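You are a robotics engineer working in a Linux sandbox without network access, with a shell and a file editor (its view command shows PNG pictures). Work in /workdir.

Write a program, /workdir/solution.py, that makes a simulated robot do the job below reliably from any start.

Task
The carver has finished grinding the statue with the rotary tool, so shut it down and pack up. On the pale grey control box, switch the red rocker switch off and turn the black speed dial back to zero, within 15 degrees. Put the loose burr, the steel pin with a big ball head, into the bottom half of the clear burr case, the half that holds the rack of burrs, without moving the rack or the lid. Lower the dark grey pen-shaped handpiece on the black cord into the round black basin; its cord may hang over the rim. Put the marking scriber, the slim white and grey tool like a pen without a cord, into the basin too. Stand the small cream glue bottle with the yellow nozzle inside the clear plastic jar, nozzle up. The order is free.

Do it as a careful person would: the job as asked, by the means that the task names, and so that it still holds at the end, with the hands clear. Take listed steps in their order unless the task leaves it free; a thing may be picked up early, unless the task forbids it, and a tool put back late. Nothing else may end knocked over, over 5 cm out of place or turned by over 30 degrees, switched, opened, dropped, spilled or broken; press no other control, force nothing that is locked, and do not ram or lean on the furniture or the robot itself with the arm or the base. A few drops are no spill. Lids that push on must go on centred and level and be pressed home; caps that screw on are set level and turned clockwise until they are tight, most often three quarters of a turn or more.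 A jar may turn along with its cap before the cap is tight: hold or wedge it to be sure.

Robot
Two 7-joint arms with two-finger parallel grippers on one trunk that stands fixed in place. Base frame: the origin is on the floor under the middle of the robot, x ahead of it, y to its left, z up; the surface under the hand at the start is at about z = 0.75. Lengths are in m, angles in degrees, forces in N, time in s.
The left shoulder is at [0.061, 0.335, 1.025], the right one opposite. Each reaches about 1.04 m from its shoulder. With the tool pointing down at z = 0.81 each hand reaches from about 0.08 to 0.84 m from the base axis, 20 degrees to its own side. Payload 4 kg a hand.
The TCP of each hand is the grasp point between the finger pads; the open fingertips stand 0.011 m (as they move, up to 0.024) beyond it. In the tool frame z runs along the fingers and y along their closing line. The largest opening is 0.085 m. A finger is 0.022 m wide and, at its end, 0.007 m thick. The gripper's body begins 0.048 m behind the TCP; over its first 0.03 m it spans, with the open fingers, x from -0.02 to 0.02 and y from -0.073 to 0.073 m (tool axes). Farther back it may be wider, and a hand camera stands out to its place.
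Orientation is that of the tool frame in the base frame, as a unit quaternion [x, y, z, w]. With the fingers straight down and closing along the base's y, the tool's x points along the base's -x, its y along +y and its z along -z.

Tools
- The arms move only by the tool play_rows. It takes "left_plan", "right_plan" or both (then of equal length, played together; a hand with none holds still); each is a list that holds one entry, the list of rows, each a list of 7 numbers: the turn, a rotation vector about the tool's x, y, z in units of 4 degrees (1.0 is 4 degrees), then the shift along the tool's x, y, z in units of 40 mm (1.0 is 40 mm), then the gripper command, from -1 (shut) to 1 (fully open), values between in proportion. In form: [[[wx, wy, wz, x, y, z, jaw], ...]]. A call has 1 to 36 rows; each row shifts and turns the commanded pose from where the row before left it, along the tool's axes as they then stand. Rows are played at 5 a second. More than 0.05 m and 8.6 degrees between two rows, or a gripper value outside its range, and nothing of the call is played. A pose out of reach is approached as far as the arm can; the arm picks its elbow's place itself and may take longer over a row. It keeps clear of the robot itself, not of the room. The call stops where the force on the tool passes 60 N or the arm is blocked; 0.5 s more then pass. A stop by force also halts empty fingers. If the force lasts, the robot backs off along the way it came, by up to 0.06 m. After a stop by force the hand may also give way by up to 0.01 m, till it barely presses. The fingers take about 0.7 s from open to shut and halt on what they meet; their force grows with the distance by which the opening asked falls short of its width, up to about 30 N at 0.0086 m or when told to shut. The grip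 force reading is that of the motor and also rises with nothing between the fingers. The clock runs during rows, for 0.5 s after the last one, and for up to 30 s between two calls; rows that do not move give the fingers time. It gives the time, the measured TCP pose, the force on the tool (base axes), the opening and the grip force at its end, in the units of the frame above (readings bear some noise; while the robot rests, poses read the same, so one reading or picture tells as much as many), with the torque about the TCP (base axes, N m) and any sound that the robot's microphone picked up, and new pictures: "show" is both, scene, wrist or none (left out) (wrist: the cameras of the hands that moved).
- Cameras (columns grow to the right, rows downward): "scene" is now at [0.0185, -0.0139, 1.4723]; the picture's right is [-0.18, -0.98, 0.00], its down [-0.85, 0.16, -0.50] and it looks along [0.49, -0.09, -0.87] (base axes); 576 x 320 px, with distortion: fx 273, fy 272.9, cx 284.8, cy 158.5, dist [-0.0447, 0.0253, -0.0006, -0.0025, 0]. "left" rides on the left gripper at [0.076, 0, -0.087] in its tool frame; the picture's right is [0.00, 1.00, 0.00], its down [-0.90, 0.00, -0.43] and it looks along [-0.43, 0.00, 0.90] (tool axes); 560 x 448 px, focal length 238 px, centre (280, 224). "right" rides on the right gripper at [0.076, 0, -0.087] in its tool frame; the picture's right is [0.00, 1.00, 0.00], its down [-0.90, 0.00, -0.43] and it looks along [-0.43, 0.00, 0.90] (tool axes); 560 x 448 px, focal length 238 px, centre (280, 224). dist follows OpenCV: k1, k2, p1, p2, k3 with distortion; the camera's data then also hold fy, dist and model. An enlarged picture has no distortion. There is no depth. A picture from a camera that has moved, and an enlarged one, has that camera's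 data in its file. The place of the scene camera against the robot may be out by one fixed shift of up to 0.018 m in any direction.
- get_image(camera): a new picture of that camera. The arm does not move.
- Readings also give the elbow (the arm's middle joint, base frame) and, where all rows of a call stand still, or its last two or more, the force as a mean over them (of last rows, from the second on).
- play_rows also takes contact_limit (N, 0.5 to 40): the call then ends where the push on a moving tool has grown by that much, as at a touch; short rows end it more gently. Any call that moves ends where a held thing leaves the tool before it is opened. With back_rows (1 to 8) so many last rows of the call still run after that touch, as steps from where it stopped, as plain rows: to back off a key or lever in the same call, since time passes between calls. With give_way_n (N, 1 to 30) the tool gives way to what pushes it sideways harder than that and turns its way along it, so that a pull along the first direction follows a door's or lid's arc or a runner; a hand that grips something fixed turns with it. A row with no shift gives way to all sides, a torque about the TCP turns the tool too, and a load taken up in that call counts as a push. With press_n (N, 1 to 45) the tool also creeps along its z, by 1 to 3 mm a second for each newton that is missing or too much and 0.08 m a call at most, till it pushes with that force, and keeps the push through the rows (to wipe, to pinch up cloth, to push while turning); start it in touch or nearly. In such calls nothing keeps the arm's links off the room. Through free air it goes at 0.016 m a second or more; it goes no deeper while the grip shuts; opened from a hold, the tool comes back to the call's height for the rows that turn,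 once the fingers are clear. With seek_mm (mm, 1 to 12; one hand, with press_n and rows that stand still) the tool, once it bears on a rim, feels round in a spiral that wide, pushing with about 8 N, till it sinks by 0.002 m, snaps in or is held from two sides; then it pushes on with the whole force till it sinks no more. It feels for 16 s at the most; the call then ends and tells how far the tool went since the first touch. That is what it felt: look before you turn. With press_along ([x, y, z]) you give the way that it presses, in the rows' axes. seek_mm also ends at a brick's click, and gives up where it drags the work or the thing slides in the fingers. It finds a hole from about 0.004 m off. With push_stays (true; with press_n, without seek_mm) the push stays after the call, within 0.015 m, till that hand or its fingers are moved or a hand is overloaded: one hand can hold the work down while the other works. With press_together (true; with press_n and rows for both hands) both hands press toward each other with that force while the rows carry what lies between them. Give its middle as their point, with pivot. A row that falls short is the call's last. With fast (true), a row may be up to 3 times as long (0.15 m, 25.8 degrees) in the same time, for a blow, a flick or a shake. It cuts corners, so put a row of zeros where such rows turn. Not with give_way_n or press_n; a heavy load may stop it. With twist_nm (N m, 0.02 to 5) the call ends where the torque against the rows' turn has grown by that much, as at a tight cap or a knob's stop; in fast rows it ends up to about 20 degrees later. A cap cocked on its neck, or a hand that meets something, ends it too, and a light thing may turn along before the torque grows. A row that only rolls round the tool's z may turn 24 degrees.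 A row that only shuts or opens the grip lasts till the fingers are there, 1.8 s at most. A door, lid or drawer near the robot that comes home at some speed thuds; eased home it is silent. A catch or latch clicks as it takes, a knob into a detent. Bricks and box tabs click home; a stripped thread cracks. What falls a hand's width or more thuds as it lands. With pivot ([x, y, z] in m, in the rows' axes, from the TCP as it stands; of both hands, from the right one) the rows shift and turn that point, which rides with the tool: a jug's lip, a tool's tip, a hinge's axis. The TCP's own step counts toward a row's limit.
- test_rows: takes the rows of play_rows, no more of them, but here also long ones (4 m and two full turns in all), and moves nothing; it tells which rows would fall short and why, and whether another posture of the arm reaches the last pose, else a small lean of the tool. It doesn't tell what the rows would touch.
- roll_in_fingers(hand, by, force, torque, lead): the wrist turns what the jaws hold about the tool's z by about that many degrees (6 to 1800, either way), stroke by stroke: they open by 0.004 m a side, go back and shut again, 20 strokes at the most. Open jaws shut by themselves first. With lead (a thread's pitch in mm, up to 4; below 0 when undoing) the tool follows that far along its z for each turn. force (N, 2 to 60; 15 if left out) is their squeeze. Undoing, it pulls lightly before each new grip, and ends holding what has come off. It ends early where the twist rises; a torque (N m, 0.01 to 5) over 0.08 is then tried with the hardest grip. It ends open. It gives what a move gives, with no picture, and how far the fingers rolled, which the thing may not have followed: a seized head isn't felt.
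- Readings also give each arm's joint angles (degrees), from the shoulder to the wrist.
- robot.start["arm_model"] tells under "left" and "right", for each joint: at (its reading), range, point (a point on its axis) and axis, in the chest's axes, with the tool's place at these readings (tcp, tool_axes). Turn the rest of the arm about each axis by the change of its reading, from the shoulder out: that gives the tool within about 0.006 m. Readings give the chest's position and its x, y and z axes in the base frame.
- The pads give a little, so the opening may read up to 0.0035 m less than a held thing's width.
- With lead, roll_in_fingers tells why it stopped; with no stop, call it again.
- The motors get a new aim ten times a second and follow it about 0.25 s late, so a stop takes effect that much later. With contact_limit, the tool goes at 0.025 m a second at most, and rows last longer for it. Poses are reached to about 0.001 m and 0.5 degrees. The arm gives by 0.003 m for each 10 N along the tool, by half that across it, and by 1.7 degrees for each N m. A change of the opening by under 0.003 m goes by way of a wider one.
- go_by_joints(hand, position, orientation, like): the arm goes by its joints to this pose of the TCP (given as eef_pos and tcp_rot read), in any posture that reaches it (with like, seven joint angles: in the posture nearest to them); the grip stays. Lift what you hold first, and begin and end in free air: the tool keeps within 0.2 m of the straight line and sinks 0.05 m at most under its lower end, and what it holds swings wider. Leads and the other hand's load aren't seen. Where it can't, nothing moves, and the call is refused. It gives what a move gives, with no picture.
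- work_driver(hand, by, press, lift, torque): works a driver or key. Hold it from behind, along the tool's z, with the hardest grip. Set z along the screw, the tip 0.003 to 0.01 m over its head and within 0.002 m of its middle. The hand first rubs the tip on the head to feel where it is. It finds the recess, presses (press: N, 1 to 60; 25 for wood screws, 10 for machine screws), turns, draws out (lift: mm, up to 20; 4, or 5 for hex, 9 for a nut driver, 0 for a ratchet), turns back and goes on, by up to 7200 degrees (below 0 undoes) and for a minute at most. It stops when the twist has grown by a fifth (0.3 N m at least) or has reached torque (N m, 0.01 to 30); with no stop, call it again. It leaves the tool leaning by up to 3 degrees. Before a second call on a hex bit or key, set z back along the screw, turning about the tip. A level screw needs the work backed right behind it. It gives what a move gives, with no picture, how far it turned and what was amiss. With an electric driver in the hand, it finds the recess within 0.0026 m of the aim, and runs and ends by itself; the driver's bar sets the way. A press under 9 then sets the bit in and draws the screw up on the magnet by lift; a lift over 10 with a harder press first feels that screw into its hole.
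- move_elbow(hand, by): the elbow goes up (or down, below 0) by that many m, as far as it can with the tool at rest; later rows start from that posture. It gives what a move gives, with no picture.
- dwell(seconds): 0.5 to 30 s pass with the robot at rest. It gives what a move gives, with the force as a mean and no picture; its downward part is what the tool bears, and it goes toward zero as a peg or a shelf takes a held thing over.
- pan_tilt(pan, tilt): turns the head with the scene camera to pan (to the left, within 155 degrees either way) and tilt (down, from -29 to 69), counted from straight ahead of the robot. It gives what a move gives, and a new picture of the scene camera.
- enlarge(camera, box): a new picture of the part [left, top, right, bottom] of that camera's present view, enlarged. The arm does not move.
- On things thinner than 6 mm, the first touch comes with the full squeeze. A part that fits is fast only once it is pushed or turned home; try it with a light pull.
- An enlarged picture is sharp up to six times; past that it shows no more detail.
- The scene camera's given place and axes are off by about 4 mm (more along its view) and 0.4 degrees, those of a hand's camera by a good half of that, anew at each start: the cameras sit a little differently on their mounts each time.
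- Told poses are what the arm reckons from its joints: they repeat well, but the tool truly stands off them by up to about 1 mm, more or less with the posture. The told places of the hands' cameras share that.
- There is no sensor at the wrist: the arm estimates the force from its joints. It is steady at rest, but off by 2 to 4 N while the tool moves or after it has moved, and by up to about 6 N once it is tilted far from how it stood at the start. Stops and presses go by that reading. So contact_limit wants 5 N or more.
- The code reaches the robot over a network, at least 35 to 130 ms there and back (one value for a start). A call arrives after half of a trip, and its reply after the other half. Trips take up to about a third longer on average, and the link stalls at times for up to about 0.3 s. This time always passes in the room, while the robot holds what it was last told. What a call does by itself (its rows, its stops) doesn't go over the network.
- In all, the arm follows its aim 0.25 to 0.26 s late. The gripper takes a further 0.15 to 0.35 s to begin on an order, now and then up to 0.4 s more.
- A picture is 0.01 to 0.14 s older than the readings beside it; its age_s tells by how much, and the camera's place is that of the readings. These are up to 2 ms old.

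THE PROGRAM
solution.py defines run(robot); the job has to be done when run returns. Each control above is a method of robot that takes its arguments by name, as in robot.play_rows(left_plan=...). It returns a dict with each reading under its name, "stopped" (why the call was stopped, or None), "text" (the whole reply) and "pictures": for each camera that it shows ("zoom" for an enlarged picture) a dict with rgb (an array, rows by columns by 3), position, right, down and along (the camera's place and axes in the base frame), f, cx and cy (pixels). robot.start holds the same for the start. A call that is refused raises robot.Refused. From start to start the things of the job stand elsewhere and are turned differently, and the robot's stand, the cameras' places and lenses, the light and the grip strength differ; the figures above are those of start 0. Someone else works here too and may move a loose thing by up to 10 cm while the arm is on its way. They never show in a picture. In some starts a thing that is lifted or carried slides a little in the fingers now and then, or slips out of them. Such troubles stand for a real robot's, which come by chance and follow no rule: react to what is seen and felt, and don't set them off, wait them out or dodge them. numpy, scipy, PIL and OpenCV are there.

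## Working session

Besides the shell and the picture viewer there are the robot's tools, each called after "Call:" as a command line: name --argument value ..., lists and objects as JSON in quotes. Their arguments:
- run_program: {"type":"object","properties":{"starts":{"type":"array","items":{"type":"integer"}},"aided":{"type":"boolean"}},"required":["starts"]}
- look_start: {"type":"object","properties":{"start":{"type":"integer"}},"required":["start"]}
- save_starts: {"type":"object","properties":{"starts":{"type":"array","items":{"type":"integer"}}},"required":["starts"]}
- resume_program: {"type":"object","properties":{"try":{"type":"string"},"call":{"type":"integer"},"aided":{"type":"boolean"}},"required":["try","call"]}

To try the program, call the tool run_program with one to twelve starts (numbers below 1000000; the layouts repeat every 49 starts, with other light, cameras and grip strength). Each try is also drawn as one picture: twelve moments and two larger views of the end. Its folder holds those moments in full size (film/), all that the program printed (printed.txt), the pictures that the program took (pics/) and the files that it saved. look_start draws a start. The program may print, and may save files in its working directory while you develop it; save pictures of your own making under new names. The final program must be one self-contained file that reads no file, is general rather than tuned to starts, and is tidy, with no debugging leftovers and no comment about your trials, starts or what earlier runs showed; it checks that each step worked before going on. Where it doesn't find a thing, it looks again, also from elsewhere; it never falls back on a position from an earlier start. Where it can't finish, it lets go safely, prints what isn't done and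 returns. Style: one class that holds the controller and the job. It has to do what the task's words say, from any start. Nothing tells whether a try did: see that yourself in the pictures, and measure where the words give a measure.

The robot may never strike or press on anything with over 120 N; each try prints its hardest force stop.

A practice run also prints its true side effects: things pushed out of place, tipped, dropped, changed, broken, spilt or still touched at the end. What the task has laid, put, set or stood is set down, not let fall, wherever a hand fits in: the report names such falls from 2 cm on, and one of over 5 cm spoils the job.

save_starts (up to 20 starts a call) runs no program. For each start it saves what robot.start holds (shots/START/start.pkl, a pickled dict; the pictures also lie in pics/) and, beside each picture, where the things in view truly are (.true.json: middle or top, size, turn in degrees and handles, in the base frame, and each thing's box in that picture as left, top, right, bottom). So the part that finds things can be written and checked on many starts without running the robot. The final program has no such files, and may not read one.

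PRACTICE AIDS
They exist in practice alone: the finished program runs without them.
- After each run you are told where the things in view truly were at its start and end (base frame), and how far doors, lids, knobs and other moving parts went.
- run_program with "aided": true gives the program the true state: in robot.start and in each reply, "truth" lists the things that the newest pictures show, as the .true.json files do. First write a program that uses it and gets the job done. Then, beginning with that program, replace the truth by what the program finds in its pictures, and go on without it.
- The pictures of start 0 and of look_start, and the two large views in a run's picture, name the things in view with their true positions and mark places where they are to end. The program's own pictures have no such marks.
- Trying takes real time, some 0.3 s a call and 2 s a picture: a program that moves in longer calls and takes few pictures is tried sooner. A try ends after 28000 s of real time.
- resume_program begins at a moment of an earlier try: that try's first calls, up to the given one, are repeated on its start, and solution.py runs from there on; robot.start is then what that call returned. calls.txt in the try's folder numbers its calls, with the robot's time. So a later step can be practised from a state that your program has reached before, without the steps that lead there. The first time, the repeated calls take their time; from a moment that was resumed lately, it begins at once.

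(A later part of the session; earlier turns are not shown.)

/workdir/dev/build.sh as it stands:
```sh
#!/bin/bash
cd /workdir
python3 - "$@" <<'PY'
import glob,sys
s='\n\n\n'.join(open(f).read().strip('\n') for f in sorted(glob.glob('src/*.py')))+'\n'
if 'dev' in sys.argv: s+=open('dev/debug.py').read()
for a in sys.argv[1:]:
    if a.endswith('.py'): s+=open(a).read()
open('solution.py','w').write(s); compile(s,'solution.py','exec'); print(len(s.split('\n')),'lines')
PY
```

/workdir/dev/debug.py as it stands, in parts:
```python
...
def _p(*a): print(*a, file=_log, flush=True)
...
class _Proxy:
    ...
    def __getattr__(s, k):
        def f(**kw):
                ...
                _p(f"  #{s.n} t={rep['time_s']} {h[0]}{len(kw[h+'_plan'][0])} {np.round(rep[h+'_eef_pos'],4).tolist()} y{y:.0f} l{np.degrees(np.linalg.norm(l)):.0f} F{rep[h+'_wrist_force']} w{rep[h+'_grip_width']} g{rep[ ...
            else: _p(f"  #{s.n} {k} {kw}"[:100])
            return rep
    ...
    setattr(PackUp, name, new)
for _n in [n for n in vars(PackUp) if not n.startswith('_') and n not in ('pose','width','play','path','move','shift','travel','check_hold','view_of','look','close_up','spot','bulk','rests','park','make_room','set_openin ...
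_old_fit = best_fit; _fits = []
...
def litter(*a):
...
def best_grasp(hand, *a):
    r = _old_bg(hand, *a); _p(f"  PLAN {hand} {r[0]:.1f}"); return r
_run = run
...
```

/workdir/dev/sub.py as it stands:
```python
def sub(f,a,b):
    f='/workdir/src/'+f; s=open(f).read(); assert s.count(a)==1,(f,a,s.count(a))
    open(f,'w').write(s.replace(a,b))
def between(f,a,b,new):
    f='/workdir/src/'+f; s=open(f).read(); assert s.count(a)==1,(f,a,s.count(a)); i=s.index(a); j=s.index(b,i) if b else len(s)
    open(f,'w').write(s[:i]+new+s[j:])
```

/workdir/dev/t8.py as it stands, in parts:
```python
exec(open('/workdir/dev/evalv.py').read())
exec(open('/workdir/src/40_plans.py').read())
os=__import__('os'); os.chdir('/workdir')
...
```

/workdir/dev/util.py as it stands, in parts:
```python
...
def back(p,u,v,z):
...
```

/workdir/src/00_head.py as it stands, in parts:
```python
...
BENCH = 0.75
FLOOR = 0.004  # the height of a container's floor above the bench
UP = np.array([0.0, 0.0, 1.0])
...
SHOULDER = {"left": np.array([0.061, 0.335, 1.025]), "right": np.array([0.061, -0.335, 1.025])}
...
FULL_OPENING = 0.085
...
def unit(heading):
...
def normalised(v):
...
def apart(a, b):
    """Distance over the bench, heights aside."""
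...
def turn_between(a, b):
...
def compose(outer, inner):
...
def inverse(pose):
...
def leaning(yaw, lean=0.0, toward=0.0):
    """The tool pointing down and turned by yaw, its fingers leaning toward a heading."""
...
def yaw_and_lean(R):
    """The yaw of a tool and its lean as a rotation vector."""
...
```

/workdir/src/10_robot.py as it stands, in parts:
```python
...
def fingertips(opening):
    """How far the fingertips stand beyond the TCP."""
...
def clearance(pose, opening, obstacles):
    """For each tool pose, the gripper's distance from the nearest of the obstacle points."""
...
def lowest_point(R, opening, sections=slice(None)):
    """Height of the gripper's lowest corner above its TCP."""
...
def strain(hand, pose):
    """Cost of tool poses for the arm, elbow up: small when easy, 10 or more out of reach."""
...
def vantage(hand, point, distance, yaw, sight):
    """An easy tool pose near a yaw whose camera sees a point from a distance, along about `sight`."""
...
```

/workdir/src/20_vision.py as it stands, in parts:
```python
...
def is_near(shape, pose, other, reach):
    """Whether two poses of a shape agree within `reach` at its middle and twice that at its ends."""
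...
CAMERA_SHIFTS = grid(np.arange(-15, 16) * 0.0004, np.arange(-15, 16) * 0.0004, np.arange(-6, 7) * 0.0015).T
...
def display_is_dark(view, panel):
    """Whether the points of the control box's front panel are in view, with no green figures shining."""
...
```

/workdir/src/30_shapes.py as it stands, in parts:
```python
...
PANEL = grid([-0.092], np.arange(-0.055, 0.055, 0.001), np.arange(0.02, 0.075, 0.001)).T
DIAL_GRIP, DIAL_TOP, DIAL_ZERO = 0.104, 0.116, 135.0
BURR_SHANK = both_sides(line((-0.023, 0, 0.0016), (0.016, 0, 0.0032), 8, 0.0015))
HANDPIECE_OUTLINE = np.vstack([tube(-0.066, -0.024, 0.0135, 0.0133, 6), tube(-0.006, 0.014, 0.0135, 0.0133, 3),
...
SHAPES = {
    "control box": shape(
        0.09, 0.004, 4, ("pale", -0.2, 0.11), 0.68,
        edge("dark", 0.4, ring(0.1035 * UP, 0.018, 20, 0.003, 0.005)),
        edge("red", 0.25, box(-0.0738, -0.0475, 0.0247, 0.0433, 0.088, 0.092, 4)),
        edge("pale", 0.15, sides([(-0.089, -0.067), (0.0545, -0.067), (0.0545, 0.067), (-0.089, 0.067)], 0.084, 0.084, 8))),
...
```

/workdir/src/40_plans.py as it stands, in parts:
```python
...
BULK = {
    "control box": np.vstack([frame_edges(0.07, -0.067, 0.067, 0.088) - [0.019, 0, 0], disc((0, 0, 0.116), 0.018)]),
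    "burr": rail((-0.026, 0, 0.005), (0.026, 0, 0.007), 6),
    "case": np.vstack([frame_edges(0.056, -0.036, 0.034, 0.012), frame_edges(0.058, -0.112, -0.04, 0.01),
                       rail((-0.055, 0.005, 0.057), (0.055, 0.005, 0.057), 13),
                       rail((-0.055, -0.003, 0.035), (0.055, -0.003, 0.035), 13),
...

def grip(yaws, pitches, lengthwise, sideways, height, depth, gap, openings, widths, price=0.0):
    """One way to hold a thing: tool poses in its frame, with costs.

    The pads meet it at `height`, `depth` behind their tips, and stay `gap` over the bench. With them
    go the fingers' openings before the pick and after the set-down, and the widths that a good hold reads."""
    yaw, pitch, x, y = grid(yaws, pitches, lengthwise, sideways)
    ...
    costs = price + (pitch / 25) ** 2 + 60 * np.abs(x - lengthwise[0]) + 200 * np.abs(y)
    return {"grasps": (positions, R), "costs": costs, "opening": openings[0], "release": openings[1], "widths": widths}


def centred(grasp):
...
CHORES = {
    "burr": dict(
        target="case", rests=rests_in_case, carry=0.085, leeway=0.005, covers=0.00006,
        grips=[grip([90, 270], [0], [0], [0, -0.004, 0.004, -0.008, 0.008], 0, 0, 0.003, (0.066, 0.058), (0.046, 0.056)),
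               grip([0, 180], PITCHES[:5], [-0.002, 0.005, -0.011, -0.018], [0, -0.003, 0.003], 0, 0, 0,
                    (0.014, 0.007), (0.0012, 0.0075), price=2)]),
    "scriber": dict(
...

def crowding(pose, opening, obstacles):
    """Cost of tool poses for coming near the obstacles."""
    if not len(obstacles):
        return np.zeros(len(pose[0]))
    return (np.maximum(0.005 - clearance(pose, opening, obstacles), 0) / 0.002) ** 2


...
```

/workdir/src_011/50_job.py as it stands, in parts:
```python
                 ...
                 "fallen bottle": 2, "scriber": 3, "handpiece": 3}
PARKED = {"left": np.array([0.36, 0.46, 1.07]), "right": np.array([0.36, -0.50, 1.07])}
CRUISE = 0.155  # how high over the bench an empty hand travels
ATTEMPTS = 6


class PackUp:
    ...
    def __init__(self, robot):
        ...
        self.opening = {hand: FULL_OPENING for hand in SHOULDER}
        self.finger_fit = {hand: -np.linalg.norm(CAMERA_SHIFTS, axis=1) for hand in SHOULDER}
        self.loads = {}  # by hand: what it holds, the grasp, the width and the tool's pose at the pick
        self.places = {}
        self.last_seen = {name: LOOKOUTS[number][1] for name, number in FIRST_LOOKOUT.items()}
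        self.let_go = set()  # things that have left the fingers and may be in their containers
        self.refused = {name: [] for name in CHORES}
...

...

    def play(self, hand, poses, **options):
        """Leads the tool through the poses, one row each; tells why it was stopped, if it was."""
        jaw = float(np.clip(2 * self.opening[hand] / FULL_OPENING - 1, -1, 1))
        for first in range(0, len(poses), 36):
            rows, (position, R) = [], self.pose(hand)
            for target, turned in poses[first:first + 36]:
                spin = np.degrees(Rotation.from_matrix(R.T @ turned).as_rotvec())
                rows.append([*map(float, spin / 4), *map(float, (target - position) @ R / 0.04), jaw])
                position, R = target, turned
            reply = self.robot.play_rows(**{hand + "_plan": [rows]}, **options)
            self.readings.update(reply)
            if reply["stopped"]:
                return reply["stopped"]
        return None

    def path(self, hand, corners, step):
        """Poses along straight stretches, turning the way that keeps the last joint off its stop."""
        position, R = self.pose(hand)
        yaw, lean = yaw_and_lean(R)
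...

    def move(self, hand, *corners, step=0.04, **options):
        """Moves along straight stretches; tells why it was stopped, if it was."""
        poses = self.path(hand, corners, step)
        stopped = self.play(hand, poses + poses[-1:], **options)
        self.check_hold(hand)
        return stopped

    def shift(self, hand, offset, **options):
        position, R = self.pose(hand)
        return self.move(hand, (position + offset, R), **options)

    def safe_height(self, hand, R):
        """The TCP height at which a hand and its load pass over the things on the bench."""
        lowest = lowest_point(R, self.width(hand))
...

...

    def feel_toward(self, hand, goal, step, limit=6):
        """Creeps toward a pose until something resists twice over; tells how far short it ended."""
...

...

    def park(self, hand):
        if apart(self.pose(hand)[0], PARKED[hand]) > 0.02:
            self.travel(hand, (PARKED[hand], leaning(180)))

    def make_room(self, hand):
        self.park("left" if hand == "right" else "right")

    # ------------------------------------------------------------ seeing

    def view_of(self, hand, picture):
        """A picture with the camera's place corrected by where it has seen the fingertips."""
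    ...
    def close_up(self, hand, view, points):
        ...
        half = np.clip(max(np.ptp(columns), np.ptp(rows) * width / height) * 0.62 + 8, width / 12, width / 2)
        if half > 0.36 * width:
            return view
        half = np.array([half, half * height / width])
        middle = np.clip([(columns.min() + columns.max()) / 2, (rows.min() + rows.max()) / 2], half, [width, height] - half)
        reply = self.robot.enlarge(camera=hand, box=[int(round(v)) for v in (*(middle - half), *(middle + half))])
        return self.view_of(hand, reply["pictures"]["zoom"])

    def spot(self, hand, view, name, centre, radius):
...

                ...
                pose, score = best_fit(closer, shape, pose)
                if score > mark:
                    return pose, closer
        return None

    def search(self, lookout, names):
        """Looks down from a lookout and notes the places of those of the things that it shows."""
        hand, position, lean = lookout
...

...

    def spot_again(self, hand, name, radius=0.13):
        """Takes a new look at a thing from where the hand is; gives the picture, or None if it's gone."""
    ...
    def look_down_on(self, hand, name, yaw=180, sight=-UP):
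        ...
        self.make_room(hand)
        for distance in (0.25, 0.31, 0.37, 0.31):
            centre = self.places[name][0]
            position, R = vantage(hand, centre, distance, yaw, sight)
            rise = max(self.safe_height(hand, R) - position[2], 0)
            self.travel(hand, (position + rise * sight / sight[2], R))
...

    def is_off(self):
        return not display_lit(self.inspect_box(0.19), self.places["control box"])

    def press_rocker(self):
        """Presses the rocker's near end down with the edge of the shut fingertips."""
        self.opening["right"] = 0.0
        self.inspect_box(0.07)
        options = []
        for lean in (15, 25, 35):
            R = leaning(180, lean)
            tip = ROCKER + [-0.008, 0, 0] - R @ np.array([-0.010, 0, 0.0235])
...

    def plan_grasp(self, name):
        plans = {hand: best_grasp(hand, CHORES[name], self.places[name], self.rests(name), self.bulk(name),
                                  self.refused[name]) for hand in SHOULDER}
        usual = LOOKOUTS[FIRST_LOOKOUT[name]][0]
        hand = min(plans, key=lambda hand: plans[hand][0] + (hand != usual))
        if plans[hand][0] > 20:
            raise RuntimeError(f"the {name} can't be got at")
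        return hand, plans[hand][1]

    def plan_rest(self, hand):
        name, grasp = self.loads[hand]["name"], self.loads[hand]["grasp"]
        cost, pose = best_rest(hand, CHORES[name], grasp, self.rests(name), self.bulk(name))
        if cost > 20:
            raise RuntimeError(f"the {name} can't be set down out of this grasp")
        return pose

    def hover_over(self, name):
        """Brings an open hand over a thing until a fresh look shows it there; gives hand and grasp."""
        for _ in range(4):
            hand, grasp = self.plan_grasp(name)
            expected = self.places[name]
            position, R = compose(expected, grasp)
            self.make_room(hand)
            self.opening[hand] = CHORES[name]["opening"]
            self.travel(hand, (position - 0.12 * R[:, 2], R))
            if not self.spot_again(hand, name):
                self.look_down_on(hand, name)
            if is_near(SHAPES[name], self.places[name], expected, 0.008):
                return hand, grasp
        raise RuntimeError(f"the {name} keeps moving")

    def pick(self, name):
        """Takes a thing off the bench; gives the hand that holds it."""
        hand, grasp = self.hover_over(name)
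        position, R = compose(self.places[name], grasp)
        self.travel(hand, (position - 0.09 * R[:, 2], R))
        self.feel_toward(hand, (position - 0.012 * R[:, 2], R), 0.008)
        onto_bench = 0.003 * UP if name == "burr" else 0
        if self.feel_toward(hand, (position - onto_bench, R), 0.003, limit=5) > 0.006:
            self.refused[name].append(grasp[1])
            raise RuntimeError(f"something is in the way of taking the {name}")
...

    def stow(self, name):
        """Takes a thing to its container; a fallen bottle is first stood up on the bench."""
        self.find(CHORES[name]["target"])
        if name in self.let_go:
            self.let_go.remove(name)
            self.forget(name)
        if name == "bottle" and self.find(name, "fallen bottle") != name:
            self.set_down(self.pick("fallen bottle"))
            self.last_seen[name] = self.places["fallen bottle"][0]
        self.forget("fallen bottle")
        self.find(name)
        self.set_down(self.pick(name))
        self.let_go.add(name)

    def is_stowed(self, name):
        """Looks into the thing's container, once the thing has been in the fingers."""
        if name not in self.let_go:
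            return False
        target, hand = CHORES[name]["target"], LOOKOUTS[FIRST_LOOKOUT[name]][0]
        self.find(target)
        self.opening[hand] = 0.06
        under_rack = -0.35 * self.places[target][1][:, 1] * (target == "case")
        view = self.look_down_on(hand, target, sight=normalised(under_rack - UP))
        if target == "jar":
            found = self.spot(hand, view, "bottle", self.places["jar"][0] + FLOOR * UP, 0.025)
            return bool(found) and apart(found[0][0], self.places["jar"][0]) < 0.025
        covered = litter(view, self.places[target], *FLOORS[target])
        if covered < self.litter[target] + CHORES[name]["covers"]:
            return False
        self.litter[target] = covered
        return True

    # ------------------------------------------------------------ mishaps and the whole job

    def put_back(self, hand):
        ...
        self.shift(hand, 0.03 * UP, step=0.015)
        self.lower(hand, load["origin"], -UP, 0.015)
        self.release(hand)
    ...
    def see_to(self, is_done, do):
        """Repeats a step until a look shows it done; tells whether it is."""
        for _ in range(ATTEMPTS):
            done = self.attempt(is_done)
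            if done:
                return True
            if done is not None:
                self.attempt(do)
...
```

```bash
cd /workdir; python3 - <<'E'
import sys; sys.path.insert(0,'/workdir/dev')
from sub import *
f='50_job.py'
sub(f,'''PARKED = {"left": np.array([0.36, 0.46, 1.07]), "right": np.array([0.36, -0.50, 1.07])}
CRUISE = 0.155  # how high over the bench an empty hand travels
ATTEMPTS = 6
''','''PARKED = {"left": np.array([0.36, 0.50, 1.07]), "right": np.array([0.36, -0.56, 1.07])}
ELBOW_UP = [-35.0, 8.0, 0.0, 93.0, 0.0, 80.0, 35.0]  # about the joint angles of either parked arm
CRUISE = 0.155  # how high over the bench an empty hand travels
SKIM = 0.022  # how high a load is lifted at first, and how high the burr is carried where the way is free
ATTEMPTS = 10
''')
sub(f,'''        self.finger_fit = {hand: -np.linalg.norm(CAMERA_SHIFTS, axis=1) for hand in SHOULDER}
        self.loads = {}  # by hand: what it holds, the grasp, the width and the tool's pose at the pick
''','''        self.finger_fit = {hand: -600 * (CAMERA_SHIFTS ** 2).sum(1) for hand in SHOULDER}
        self.loads = {}  # by hand: what it holds, the grip, the grasp, the width and the tool's pose at the pick
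''')
sub(f,'''        self.let_go = set()''','''        self.hints = {}  # by thing: a place that deserves a close look
        self.vain_searches = 0
        self.let_go = set()''')
between(f,'    def play(self','    def path(self','''    def play(self, hand, poses, **options):
        """Leads the tool through the poses, one row each; tells why it didn't get to the last, if it didn't."""
        jaw = float(np.clip(2 * self.opening[hand] / FULL_OPENING - 1, -1, 1))
        for first in range(0, len(poses), 36):
            rows, (position, R) = [], self.pose(hand)
            for target, turned in poses[first:first + 36]:
                spin = np.degrees(Rotation.from_matrix(R.T @ turned).as_rotvec())
                rows.append([*map(float, spin / 4), *map(float, (target - position) @ R / 0.04), jaw])
                position, R = target, turned
            reply = self.robot.play_rows(**{hand + "_plan": [rows]}, **options)
            self.readings.update(reply)
            if reply["stopped"]:
                return reply["stopped"]
            if np.linalg.norm(self.pose(hand)[0] - position) > 0.01 or turn_between(self.pose(hand)[1], R) > 6:
                return OUT_OF_REACH
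        return None

''')
sub(f,'''ATTEMPTS = 10
''','''ATTEMPTS = 10
OUT_OF_REACH = "out of reach"
''')
between(f,'    def move(self','    def shift(self','''    def move(self, hand, *corners, step=0.04, **options):
        """Moves along straight stretches; tells why it was stopped, if it was. Out of reach, it turns back."""
        start, poses = self.pose(hand), self.path(hand, corners, step)
        stopped = self.play(hand, poses + poses[-1:], **options)
        self.check_hold(hand)
        if stopped == OUT_OF_REACH:
            position, R = self.pose(hand)
            reached = np.argmin([np.linalg.norm(p - position) + turn_between(turned, R) / 300 for p, turned in poses])
            self.play(hand, self.path(hand, poses[:reached][::-1] + [start], step))
            raise RuntimeError(f"the {hand} arm can't get there")
        return stopped

''')
between(f,'    def safe_height(self','    def feel_toward(self','''    def safe_height(self, hand, R, carry=None):
        """The TCP height at which a hand and its load pass over the things on the bench, or `carry` over it."""
        lowest = lowest_point(R, self.width(hand))
        if hand not in self.loads:
            return BENCH + CRUISE - lowest
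        name, grasp = self.loads[hand]["name"], self.loads[hand]["grasp"]
        underside = (BULK[name] * [1, 1, 0] - grasp[0]) @ grasp[1] @ R.T
        return BENCH + (carry or CHORES[name]["carry"]) - min(lowest, underside[:, 2].min())

    def follow(self, hand, corners):
        if self.move(hand, *corners, step=0.025 if hand in self.loads else 0.04):
            raise RuntimeError(f"the {hand} arm was stopped on its way")

    def travel(self, hand, goal):
        """Goes to a pose over the top of the things on the bench."""
        here = self.pose(hand)
        height = max(self.safe_height(hand, R) for _, R in (here, goal))
        corners = [(np.append(position[:2], max(position[2], height)), R) for position, R in (here, goal)]
        if apart(here[0], goal[0]) < 0.03 and turn_between(here[1], goal[1]) < 20:
            corners = []
        self.follow(hand, corners + [goal])

    def low_way(self, hand, goal):
        """Corners of a way that keeps the load low by going round things: here, beside a pose, over it."""
        load, here = self.loads[hand], self.pose(hand)
        obstacles = self.bulk(load["name"])
        tree = cKDTree(obstacles)
        options = []
        for carry, distance, bearing in itertools.product((SKIM, 0.045, 0.085), (0.05, 0.09, 0.14), range(0, 360, 15)):
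            beside = goal[0] + distance * unit(bearing)
            toward_edge = max(min(here[0][0], goal[0][0], 0.27) - beside[0], 0)
            options.append((60 * carry + 5 * (apart(here[0], beside) + distance) + 40 * toward_edge, carry, beside))
        best = (np.inf, None)
        for cost, carry, beside in sorted(options, key=lambda option: option[0]):
            if cost > best[0]:
                break
            corners = [(np.append(position[:2], self.safe_height(hand, R, carry)), R)
                       for position, R in (here, (beside, goal[1]), goal)]
            poses = tuple(map(np.array, zip(*self.path(hand, corners, 0.01))))
            positions, R = compose(poses, inverse(load["grasp"]))
            body = positions[:, None] + BULK[load["name"]] @ np.swapaxes(R, 1, 2)
            gap = np.minimum(tree.query(body)[0], body[..., 2] - BENCH).min()
            over_lid = apart(positions, compose(self.places["case"], (LID, np.eye(3)))[0]).min() < 0.06
            cost += (crowding(poses, self.width(hand), obstacles, 0.008).max() + strain(hand, poses).max()
                     + (max(0.011 - gap, 0) / 0.002) ** 2 + over_lid + 40 * (body[..., 2].max(0).min() - BENCH - carry))
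            if cost < best[0]:
                best = cost, corners
        return best[1]

''')
between(f,'    def park(self','    def make_room(self','''    def park(self, hand):
        """Takes a hand out of the other's way and brings its elbow back up."""
        if apart(self.pose(hand)[0], PARKED[hand]) > 0.02:
            self.travel(hand, (PARKED[hand], leaning(180)))
            if abs(self.readings[hand + "_joint angles"][2]) > 45:
                with contextlib.suppress(self.robot.Refused):
                    self.readings.update(self.robot.go_by_joints(
                        hand=hand, position=PARKED[hand].tolist(), orientation=[1, 0, 0, 0], like=ELBOW_UP))

''')
sub(f,'''                if score > mark:
                    return pose, closer
        return None
''','''                if score > mark:
                    return pose, closer
                if apart(pose[0], self.last_seen[name]) < 0.2:
                    self.hints.setdefault(name, pose[0])
        return None
''')
between(f,'    def search(self','    def spot_again(self','''    def search(self, hand, pose, names):
        """Looks down from a pose and notes the places of those of the things that it shows."""
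        self.make_room(hand)
        self.opening[hand] = FULL_OPENING
        self.travel(hand, pose)
        view = self.look(hand)
        for name in names:
            below = np.append(view["position"][:2], BENCH)
            found = self.spot(hand, view, name, below, min(0.8 * (view["position"][2] - BENCH), 0.32))
            if found:
                self.places[name] = found[0]

    def survey(self):
        for number in (2, 3, 0, 1):
            hand, position, lean = LOOKOUTS[number]
            names = [name for name, first in FIRST_LOOKOUT.items() if first == number and name != "fallen bottle"]
            self.search(hand, (np.array(position), leaning(180, lean)), names)

    def find(self, *names):
        """Searches until one of the things is seen: close up on a hint, else from the lookouts. Gives its name."""
        lookouts = sorted(LOOKOUTS, key=lambda lookout: apart(lookout[1], self.last_seen[names[0]]))
        while not any(name in self.places for name in names):
            hinted = [name for name in names if name in self.hints]
            if hinted:
                point = np.append(self.hints.pop(hinted[0])[:2], BENCH)
                hand = "left" if point[1] > -0.05 else "right"
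                self.search(hand, vantage(hand, point, 0.28, 180, -UP), names)
                self.hints = {name: hint for name, hint in self.hints.items() if name not in names}
            elif lookouts:
                hand, position, lean = lookouts.pop(0)
                self.search(hand, (np.array(position), leaning(180, lean)), names)
            else:
                self.vain_searches += 1
                raise RuntimeError(f"the {names[0]} can't be found")
        return next(name for name in names if name in self.places)

    def forget(self, name):
        if name in self.places:
            self.last_seen[name] = self.hints[name] = self.places.pop(name)[0]

''')
sub(f,'''        for distance in (0.25, 0.31, 0.37, 0.31):
            centre = self.places[name][0]
            position, R = vantage(hand, centre, distance, yaw, sight)
''','''        for distance in max(0.25, 2.3 * SHAPES[name]["size"]) + np.array([0, 0.06, 0.12, 0.06]):
            centre = self.places[name][0]
            position, R = vantage(hand, centre, distance, yaw, sight)
''')
between(f,'    def is_off(self','    def press_rocker(self','''    def is_off(self):
        """Looks whether the display has gone dark, once the rocker has been pressed."""
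        if not self.presses:
            return False
        self.inspect_box(0.19)
        position, R = self.places["control box"]
        panel = position + PANEL @ R.T
        return display_is_dark(self.close_up("right", self.look("right"), panel), panel)

''')
between(f,'    def plan_grasp(self','    def stow(self','''    def plan_grasp(self, name):
        """The hand, the grip and the grasp with which to take a thing."""
        rests, obstacles = self.rests(name), self.bulk(name)
        usual = LOOKOUTS[FIRST_LOOKOUT[name]][0]
        best = (TOO_DEAR, None)
        for hold, hand in itertools.product(CHORES[name]["grips"], sorted(SHOULDER, key=lambda hand: hand != usual)):
            penalty = float(hand != usual)
            cost, grasp = best_grasp(hand, hold, self.places[name], rests, obstacles, self.refused[name], best[0] - penalty)
            if grasp:
                best = cost + penalty, (hand, hold, grasp)
        if not best[1]:
            raise RuntimeError(f"the {name} can't be got at")
        return best[1]

    def plan_rest(self, hand):
        load = self.loads[hand]
        cost, pose = best_rest(hand, load["hold"], load["grasp"], self.rests(load["name"]), self.bulk(load["name"]))
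        if cost > TOO_DEAR:
            raise RuntimeError(f"the {load['name']} can't be set down out of this grasp")
        return pose

    def hover_over(self, name):
        """Brings an open hand over a thing until a fresh look shows it there; gives the plan."""
        for _ in range(4):
            hand, hold, grasp = self.plan_grasp(name)
            expected = self.places[name]
            position, R = compose(expected, grasp)
            self.make_room(hand)
            self.opening[hand] = hold["opening"]
            self.travel(hand, (position - 0.12 * R[:, 2], R))
            if not self.spot_again(hand, name):
                self.look_down_on(hand, name)
            if is_near(SHAPES[name], self.places[name], expected, 0.008):
                return hand, hold, grasp
        raise RuntimeError(f"the {name} keeps moving")

    def pick(self, name):
        """Takes a thing off the bench; gives the hand that holds it."""
        hand, hold, grasp = self.hover_over(name)
        position, R = compose(self.places[name], grasp)
        self.travel(hand, (position - 0.09 * R[:, 2], R))
        self.feel_toward(hand, (position - 0.012 * R[:, 2], R), 0.008)
        self.feel_toward(hand, (position - hold["touch"] * UP, R), 0.003, limit=5)
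        if self.pose(hand)[0][2] > position[2] + 0.0055:
            self.refused[name].append(grasp)
            raise RuntimeError(f"something is in the way of taking the {name}")
        growth = fingertips(np.mean(hold["widths"])) - fingertips(hold["opening"])
        if hold["touch"] and growth > 0.001:
            self.shift(hand, (growth - 0.001) * UP)
        self.set_opening(hand, 0.0)
        if not hold["widths"][0] < self.width(hand) < hold["widths"][1]:
            self.refused[name].append(grasp)
            raise RuntimeError(f"the fingers missed the {name}")
        self.loads[hand] = {"name": name, "hold": hold, "width": self.width(hand), "origin": self.pose(hand),
                            "grasp": centred(compose(inverse(self.places[name]), self.pose(hand)))}
        self.shift(hand, SKIM * UP, step=0.01)
        return hand

    def lower(self, hand, goal):
        """Lowers the load to a pose from above, and on until it rests; tells how far short of the pose it ended."""
        position, R = goal
        height = max(self.safe_height(hand, R) - position[2], 0.05)
        self.travel(hand, (position + height * UP, R))
        self.feel_toward(hand, (position + 0.02 * UP, R), 0.008)
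        self.feel_toward(hand, (position - 0.015 * UP, R), 0.003, limit=5)
        return self.pose(hand)[0][2] - position[2]

    def skim_into_case(self, hand):
        """Carries the burr just over the bench into its case; tells how far short of its place it ended."""
        self.follow(hand, self.low_way(hand, self.plan_rest(hand))[:2])
        if not self.spot_again(hand, "case", 0.02):
            self.look_down_on(hand, "case", yaw_and_lean(self.pose(hand)[1])[0])
        goal = self.plan_rest(hand)
        self.follow(hand, self.low_way(hand, goal))
        return self.feel_toward(hand, goal, 0.004, limit=5)

    def release(self, hand):
        """Opens the fingers a little and notes where the load now lies."""
        load = self.loads.pop(hand)
        self.places[load["name"]] = compose(self.pose(hand), inverse(load["grasp"]))
        self.set_opening(hand, load["hold"]["release"])

    def set_down(self, hand):
        """Carries the load to its place, lowers it until it rests and lets go."""
        name = self.loads[hand]["name"]
        job = CHORES[name]
        for _ in range(2):
            if name == "burr":
                short, way_out = self.skim_into_case(hand), -self.pose(hand)[1][:, 2]
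            else:
                if job["target"] != name:
                    self.look_down_on(hand, job["target"], yaw_and_lean(self.plan_rest(hand)[1])[0])
                short, way_out = self.lower(hand, self.plan_rest(hand)), UP
            if short < job["leeway"]:
                self.release(hand)
            position, R = self.pose(hand)
            clear = position + 0.02 * way_out
            self.move(hand, (clear, R), (clear + max(0.08 - short, 0) * UP, R), step=0.012)
            if hand not in self.loads:
                return
        self.refused[name].append(self.loads[hand]["grasp"])
        raise RuntimeError(f"something is in the way of setting the {name} down")

''')
between(f,'    def stow(self','    # ------------------------------------------------------------ mishaps','''    def stow(self, name):
        """Takes a thing to its container; a fallen bottle is first stood up on the bench."""
        self.find(CHORES[name]["target"])
        if name == "bottle" and self.find(name, "fallen bottle") != name:
            self.set_down(self.pick("fallen bottle"))
            self.last_seen[name] = self.hints[name] = self.places.pop("fallen bottle")[0]
            return
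        self.find(name)
        self.set_down(self.pick(name))
        self.let_go.add(name)
        self.forget(name)

    def is_stowed(self, name):
        """Looks into the thing's container; the first look only shows how it is without the thing."""
        target, hand = CHORES[name]["target"], LOOKOUTS[FIRST_LOOKOUT[name]][0]
        self.find(target)
        self.opening[hand] = 0.06
        under_rack = -0.35 * self.places[target][1][:, 1] * (target == "case")
        view = self.look_down_on(hand, target, sight=normalised(under_rack - UP))
        place = self.places[target]
        if target == "jar":
            found = name in self.let_go and self.spot(hand, view, name, place[0] + FLOOR * UP, 0.025)
            return bool(found) and apart(found[0][0], place[0]) < 0.025
        covered = litter(view, place, *FLOORS[target])
        if name not in self.let_go:
            self.litter[target] = covered
            return False
        found = target == "case" and self.spot(hand, view, name, place[0] + FLOOR * UP, 0.07)
        if found:
            ends = compose(inverse(place), found[0])
            return bool((np.abs(ends[0] + BULK[name] @ ends[1].T)[:, :2] < CASE_FLOOR).all())
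        return covered > self.litter[target] + CHORES[name]["covers"]

''')
sub(f,'''self.lower(hand, load["origin"], -UP, 0.015)''','''self.lower(hand, load["origin"])''')
sub(f,'''        for _ in range(ATTEMPTS):
            done = self.attempt(is_done)
            if done:
                return True
''','''        self.vain_searches = 0
        for _ in range(ATTEMPTS):
            done = self.attempt(is_done)
            if done or self.vain_searches > 1:
                return bool(done)
''')
sub(f,'''OUT_OF_REACH = "out of reach"
''','''TOO_DEAR = 20  # the cost from which a plan is given up
OUT_OF_REACH = "out of reach"
''')
f='40_plans.py'
sub(f,"openings, widths, price=0.0):","openings, widths, touch=0.0, price=0.0):")
sub(f,'''    The pads meet it at `height`, `depth` behind their tips, and stay `gap` over the bench. With them
    go the fingers' openings before the pick and after the set-down, and the widths that a good hold reads."""''','''    The pads meet it at `height`, `depth` behind their tips, and stay `gap` over the bench, or feel for the
    bench by up to `touch` further. With the poses go the fingers' openings before the pick and after the
    set-down, and the widths that a good hold reads."""''')
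sub(f,'''"release": openings[1], "widths": widths}''','''"release": openings[1],
            "widths": widths, "touch": touch}''')
sub(f,'''        grips=[grip([90, 270], [0], [0], [0, -0.004, 0.004, -0.008, 0.008], 0, 0, 0.003, (0.066, 0.058), (0.046, 0.056)),
''','''        grips=[grip([90, 270], [0], [0], [0, -0.004, 0.004, -0.008, 0.008], 0, 0, 0.003,
                    (0.066, 0.058), (0.046, 0.056), touch=0.006),
''')
sub(f,"(0.0012, 0.0075), price=2)","(0.0012, 0.0075), touch=0.003, price=2)")
sub(f,'''def crowding(pose, opening, obstacles):
    """Cost of tool poses for coming near the obstacles."""''','''def crowding(pose, opening, obstacles, margin=0.005):
    """Cost of tool poses for coming near the obstacles."""''')
sub(f,"np.maximum(0.005 - clearance(","np.maximum(margin - clearance(")
f='30_shapes.py'
sub(f,'''BURR_SHANK =''','''CASE_FLOOR = np.array([0.058, 0.037])  # half the length and half the width of the case's bottom half
LID = np.array([0.0, -0.076, 0.0])
BURR_SHANK =''')
E
grep -n "best_grasp" dev/debug.py
```

```text
52:_old_bg = best_grasp
53:def best_grasp(hand, *a):
```

```bash
cd /workdir; python3 - <<'E'
import sys; sys.path.insert(0,'/workdir/dev')
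from sub import *
f='50_job.py'
between(f,'    def stow(self','    def is_stowed(self','''    def stow(self, name):
        """Takes a thing to its container; a fallen bottle is only stood up on the bench."""
        self.find(CHORES[name]["target"])
        if name in self.let_go:
            self.forget(name)
        if name == "bottle" and self.find(name, "fallen bottle") != name:
            self.set_down(self.pick("fallen bottle"))
            self.forget("fallen bottle")
            return
        self.places.pop("fallen bottle", None)
        self.find(name)
        self.set_down(self.pick(name))
        self.let_go.add(name)

''')
sub(f,'''        if half > 0.36 * width:
            return view
''','''        if half > 0.36 * width or "enlarged" in view:
            return view
''')
sub(f,'''        return self.view_of(hand, reply["pictures"]["zoom"])''','''        return self.view_of(hand, {**reply["pictures"]["zoom"], "enlarged": True})''')
s=open('dev/debug.py').read()
s=s.replace("'feel_toward','release')","'feel_toward','release','follow','low_way')")
s=s.replace('''_p(f"  PLAN {hand} {r[0]:.1f}")''','''r[1] and _p(f"  PLAN {hand} {a[0]['opening']} {r[0]:.1f}")''')
s=s.replace('''            else: _p(f"  #{s.n} {k} {kw}"[:100])''','''            else: _p(f"  #{s.n} {k} {kw}"[:100], rep.get('right_joint angles') if k=='go_by_joints' else '')''')
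open('dev/debug.py','w').write(s)
open('dev/only_burr.py','w').write('''

def _only(s):
    s.search("left", (np.array(LOOKOUTS[2][1]), leaning(180)), ["basin"])
    s.search("right", (np.array(LOOKOUTS[0][1]), leaning(180)), ["case", "burr"])
    print("burr", s.see_to(functools.partial(s.is_stowed, "burr"), functools.partial(s.stow, "burr")))
    for hand in SHOULDER: s.attempt(functools.partial(s.park, hand))
PackUp.run = _only
''')
E
dev/build.sh dev dev/only_burr.py
```

```text
1324 lines
```

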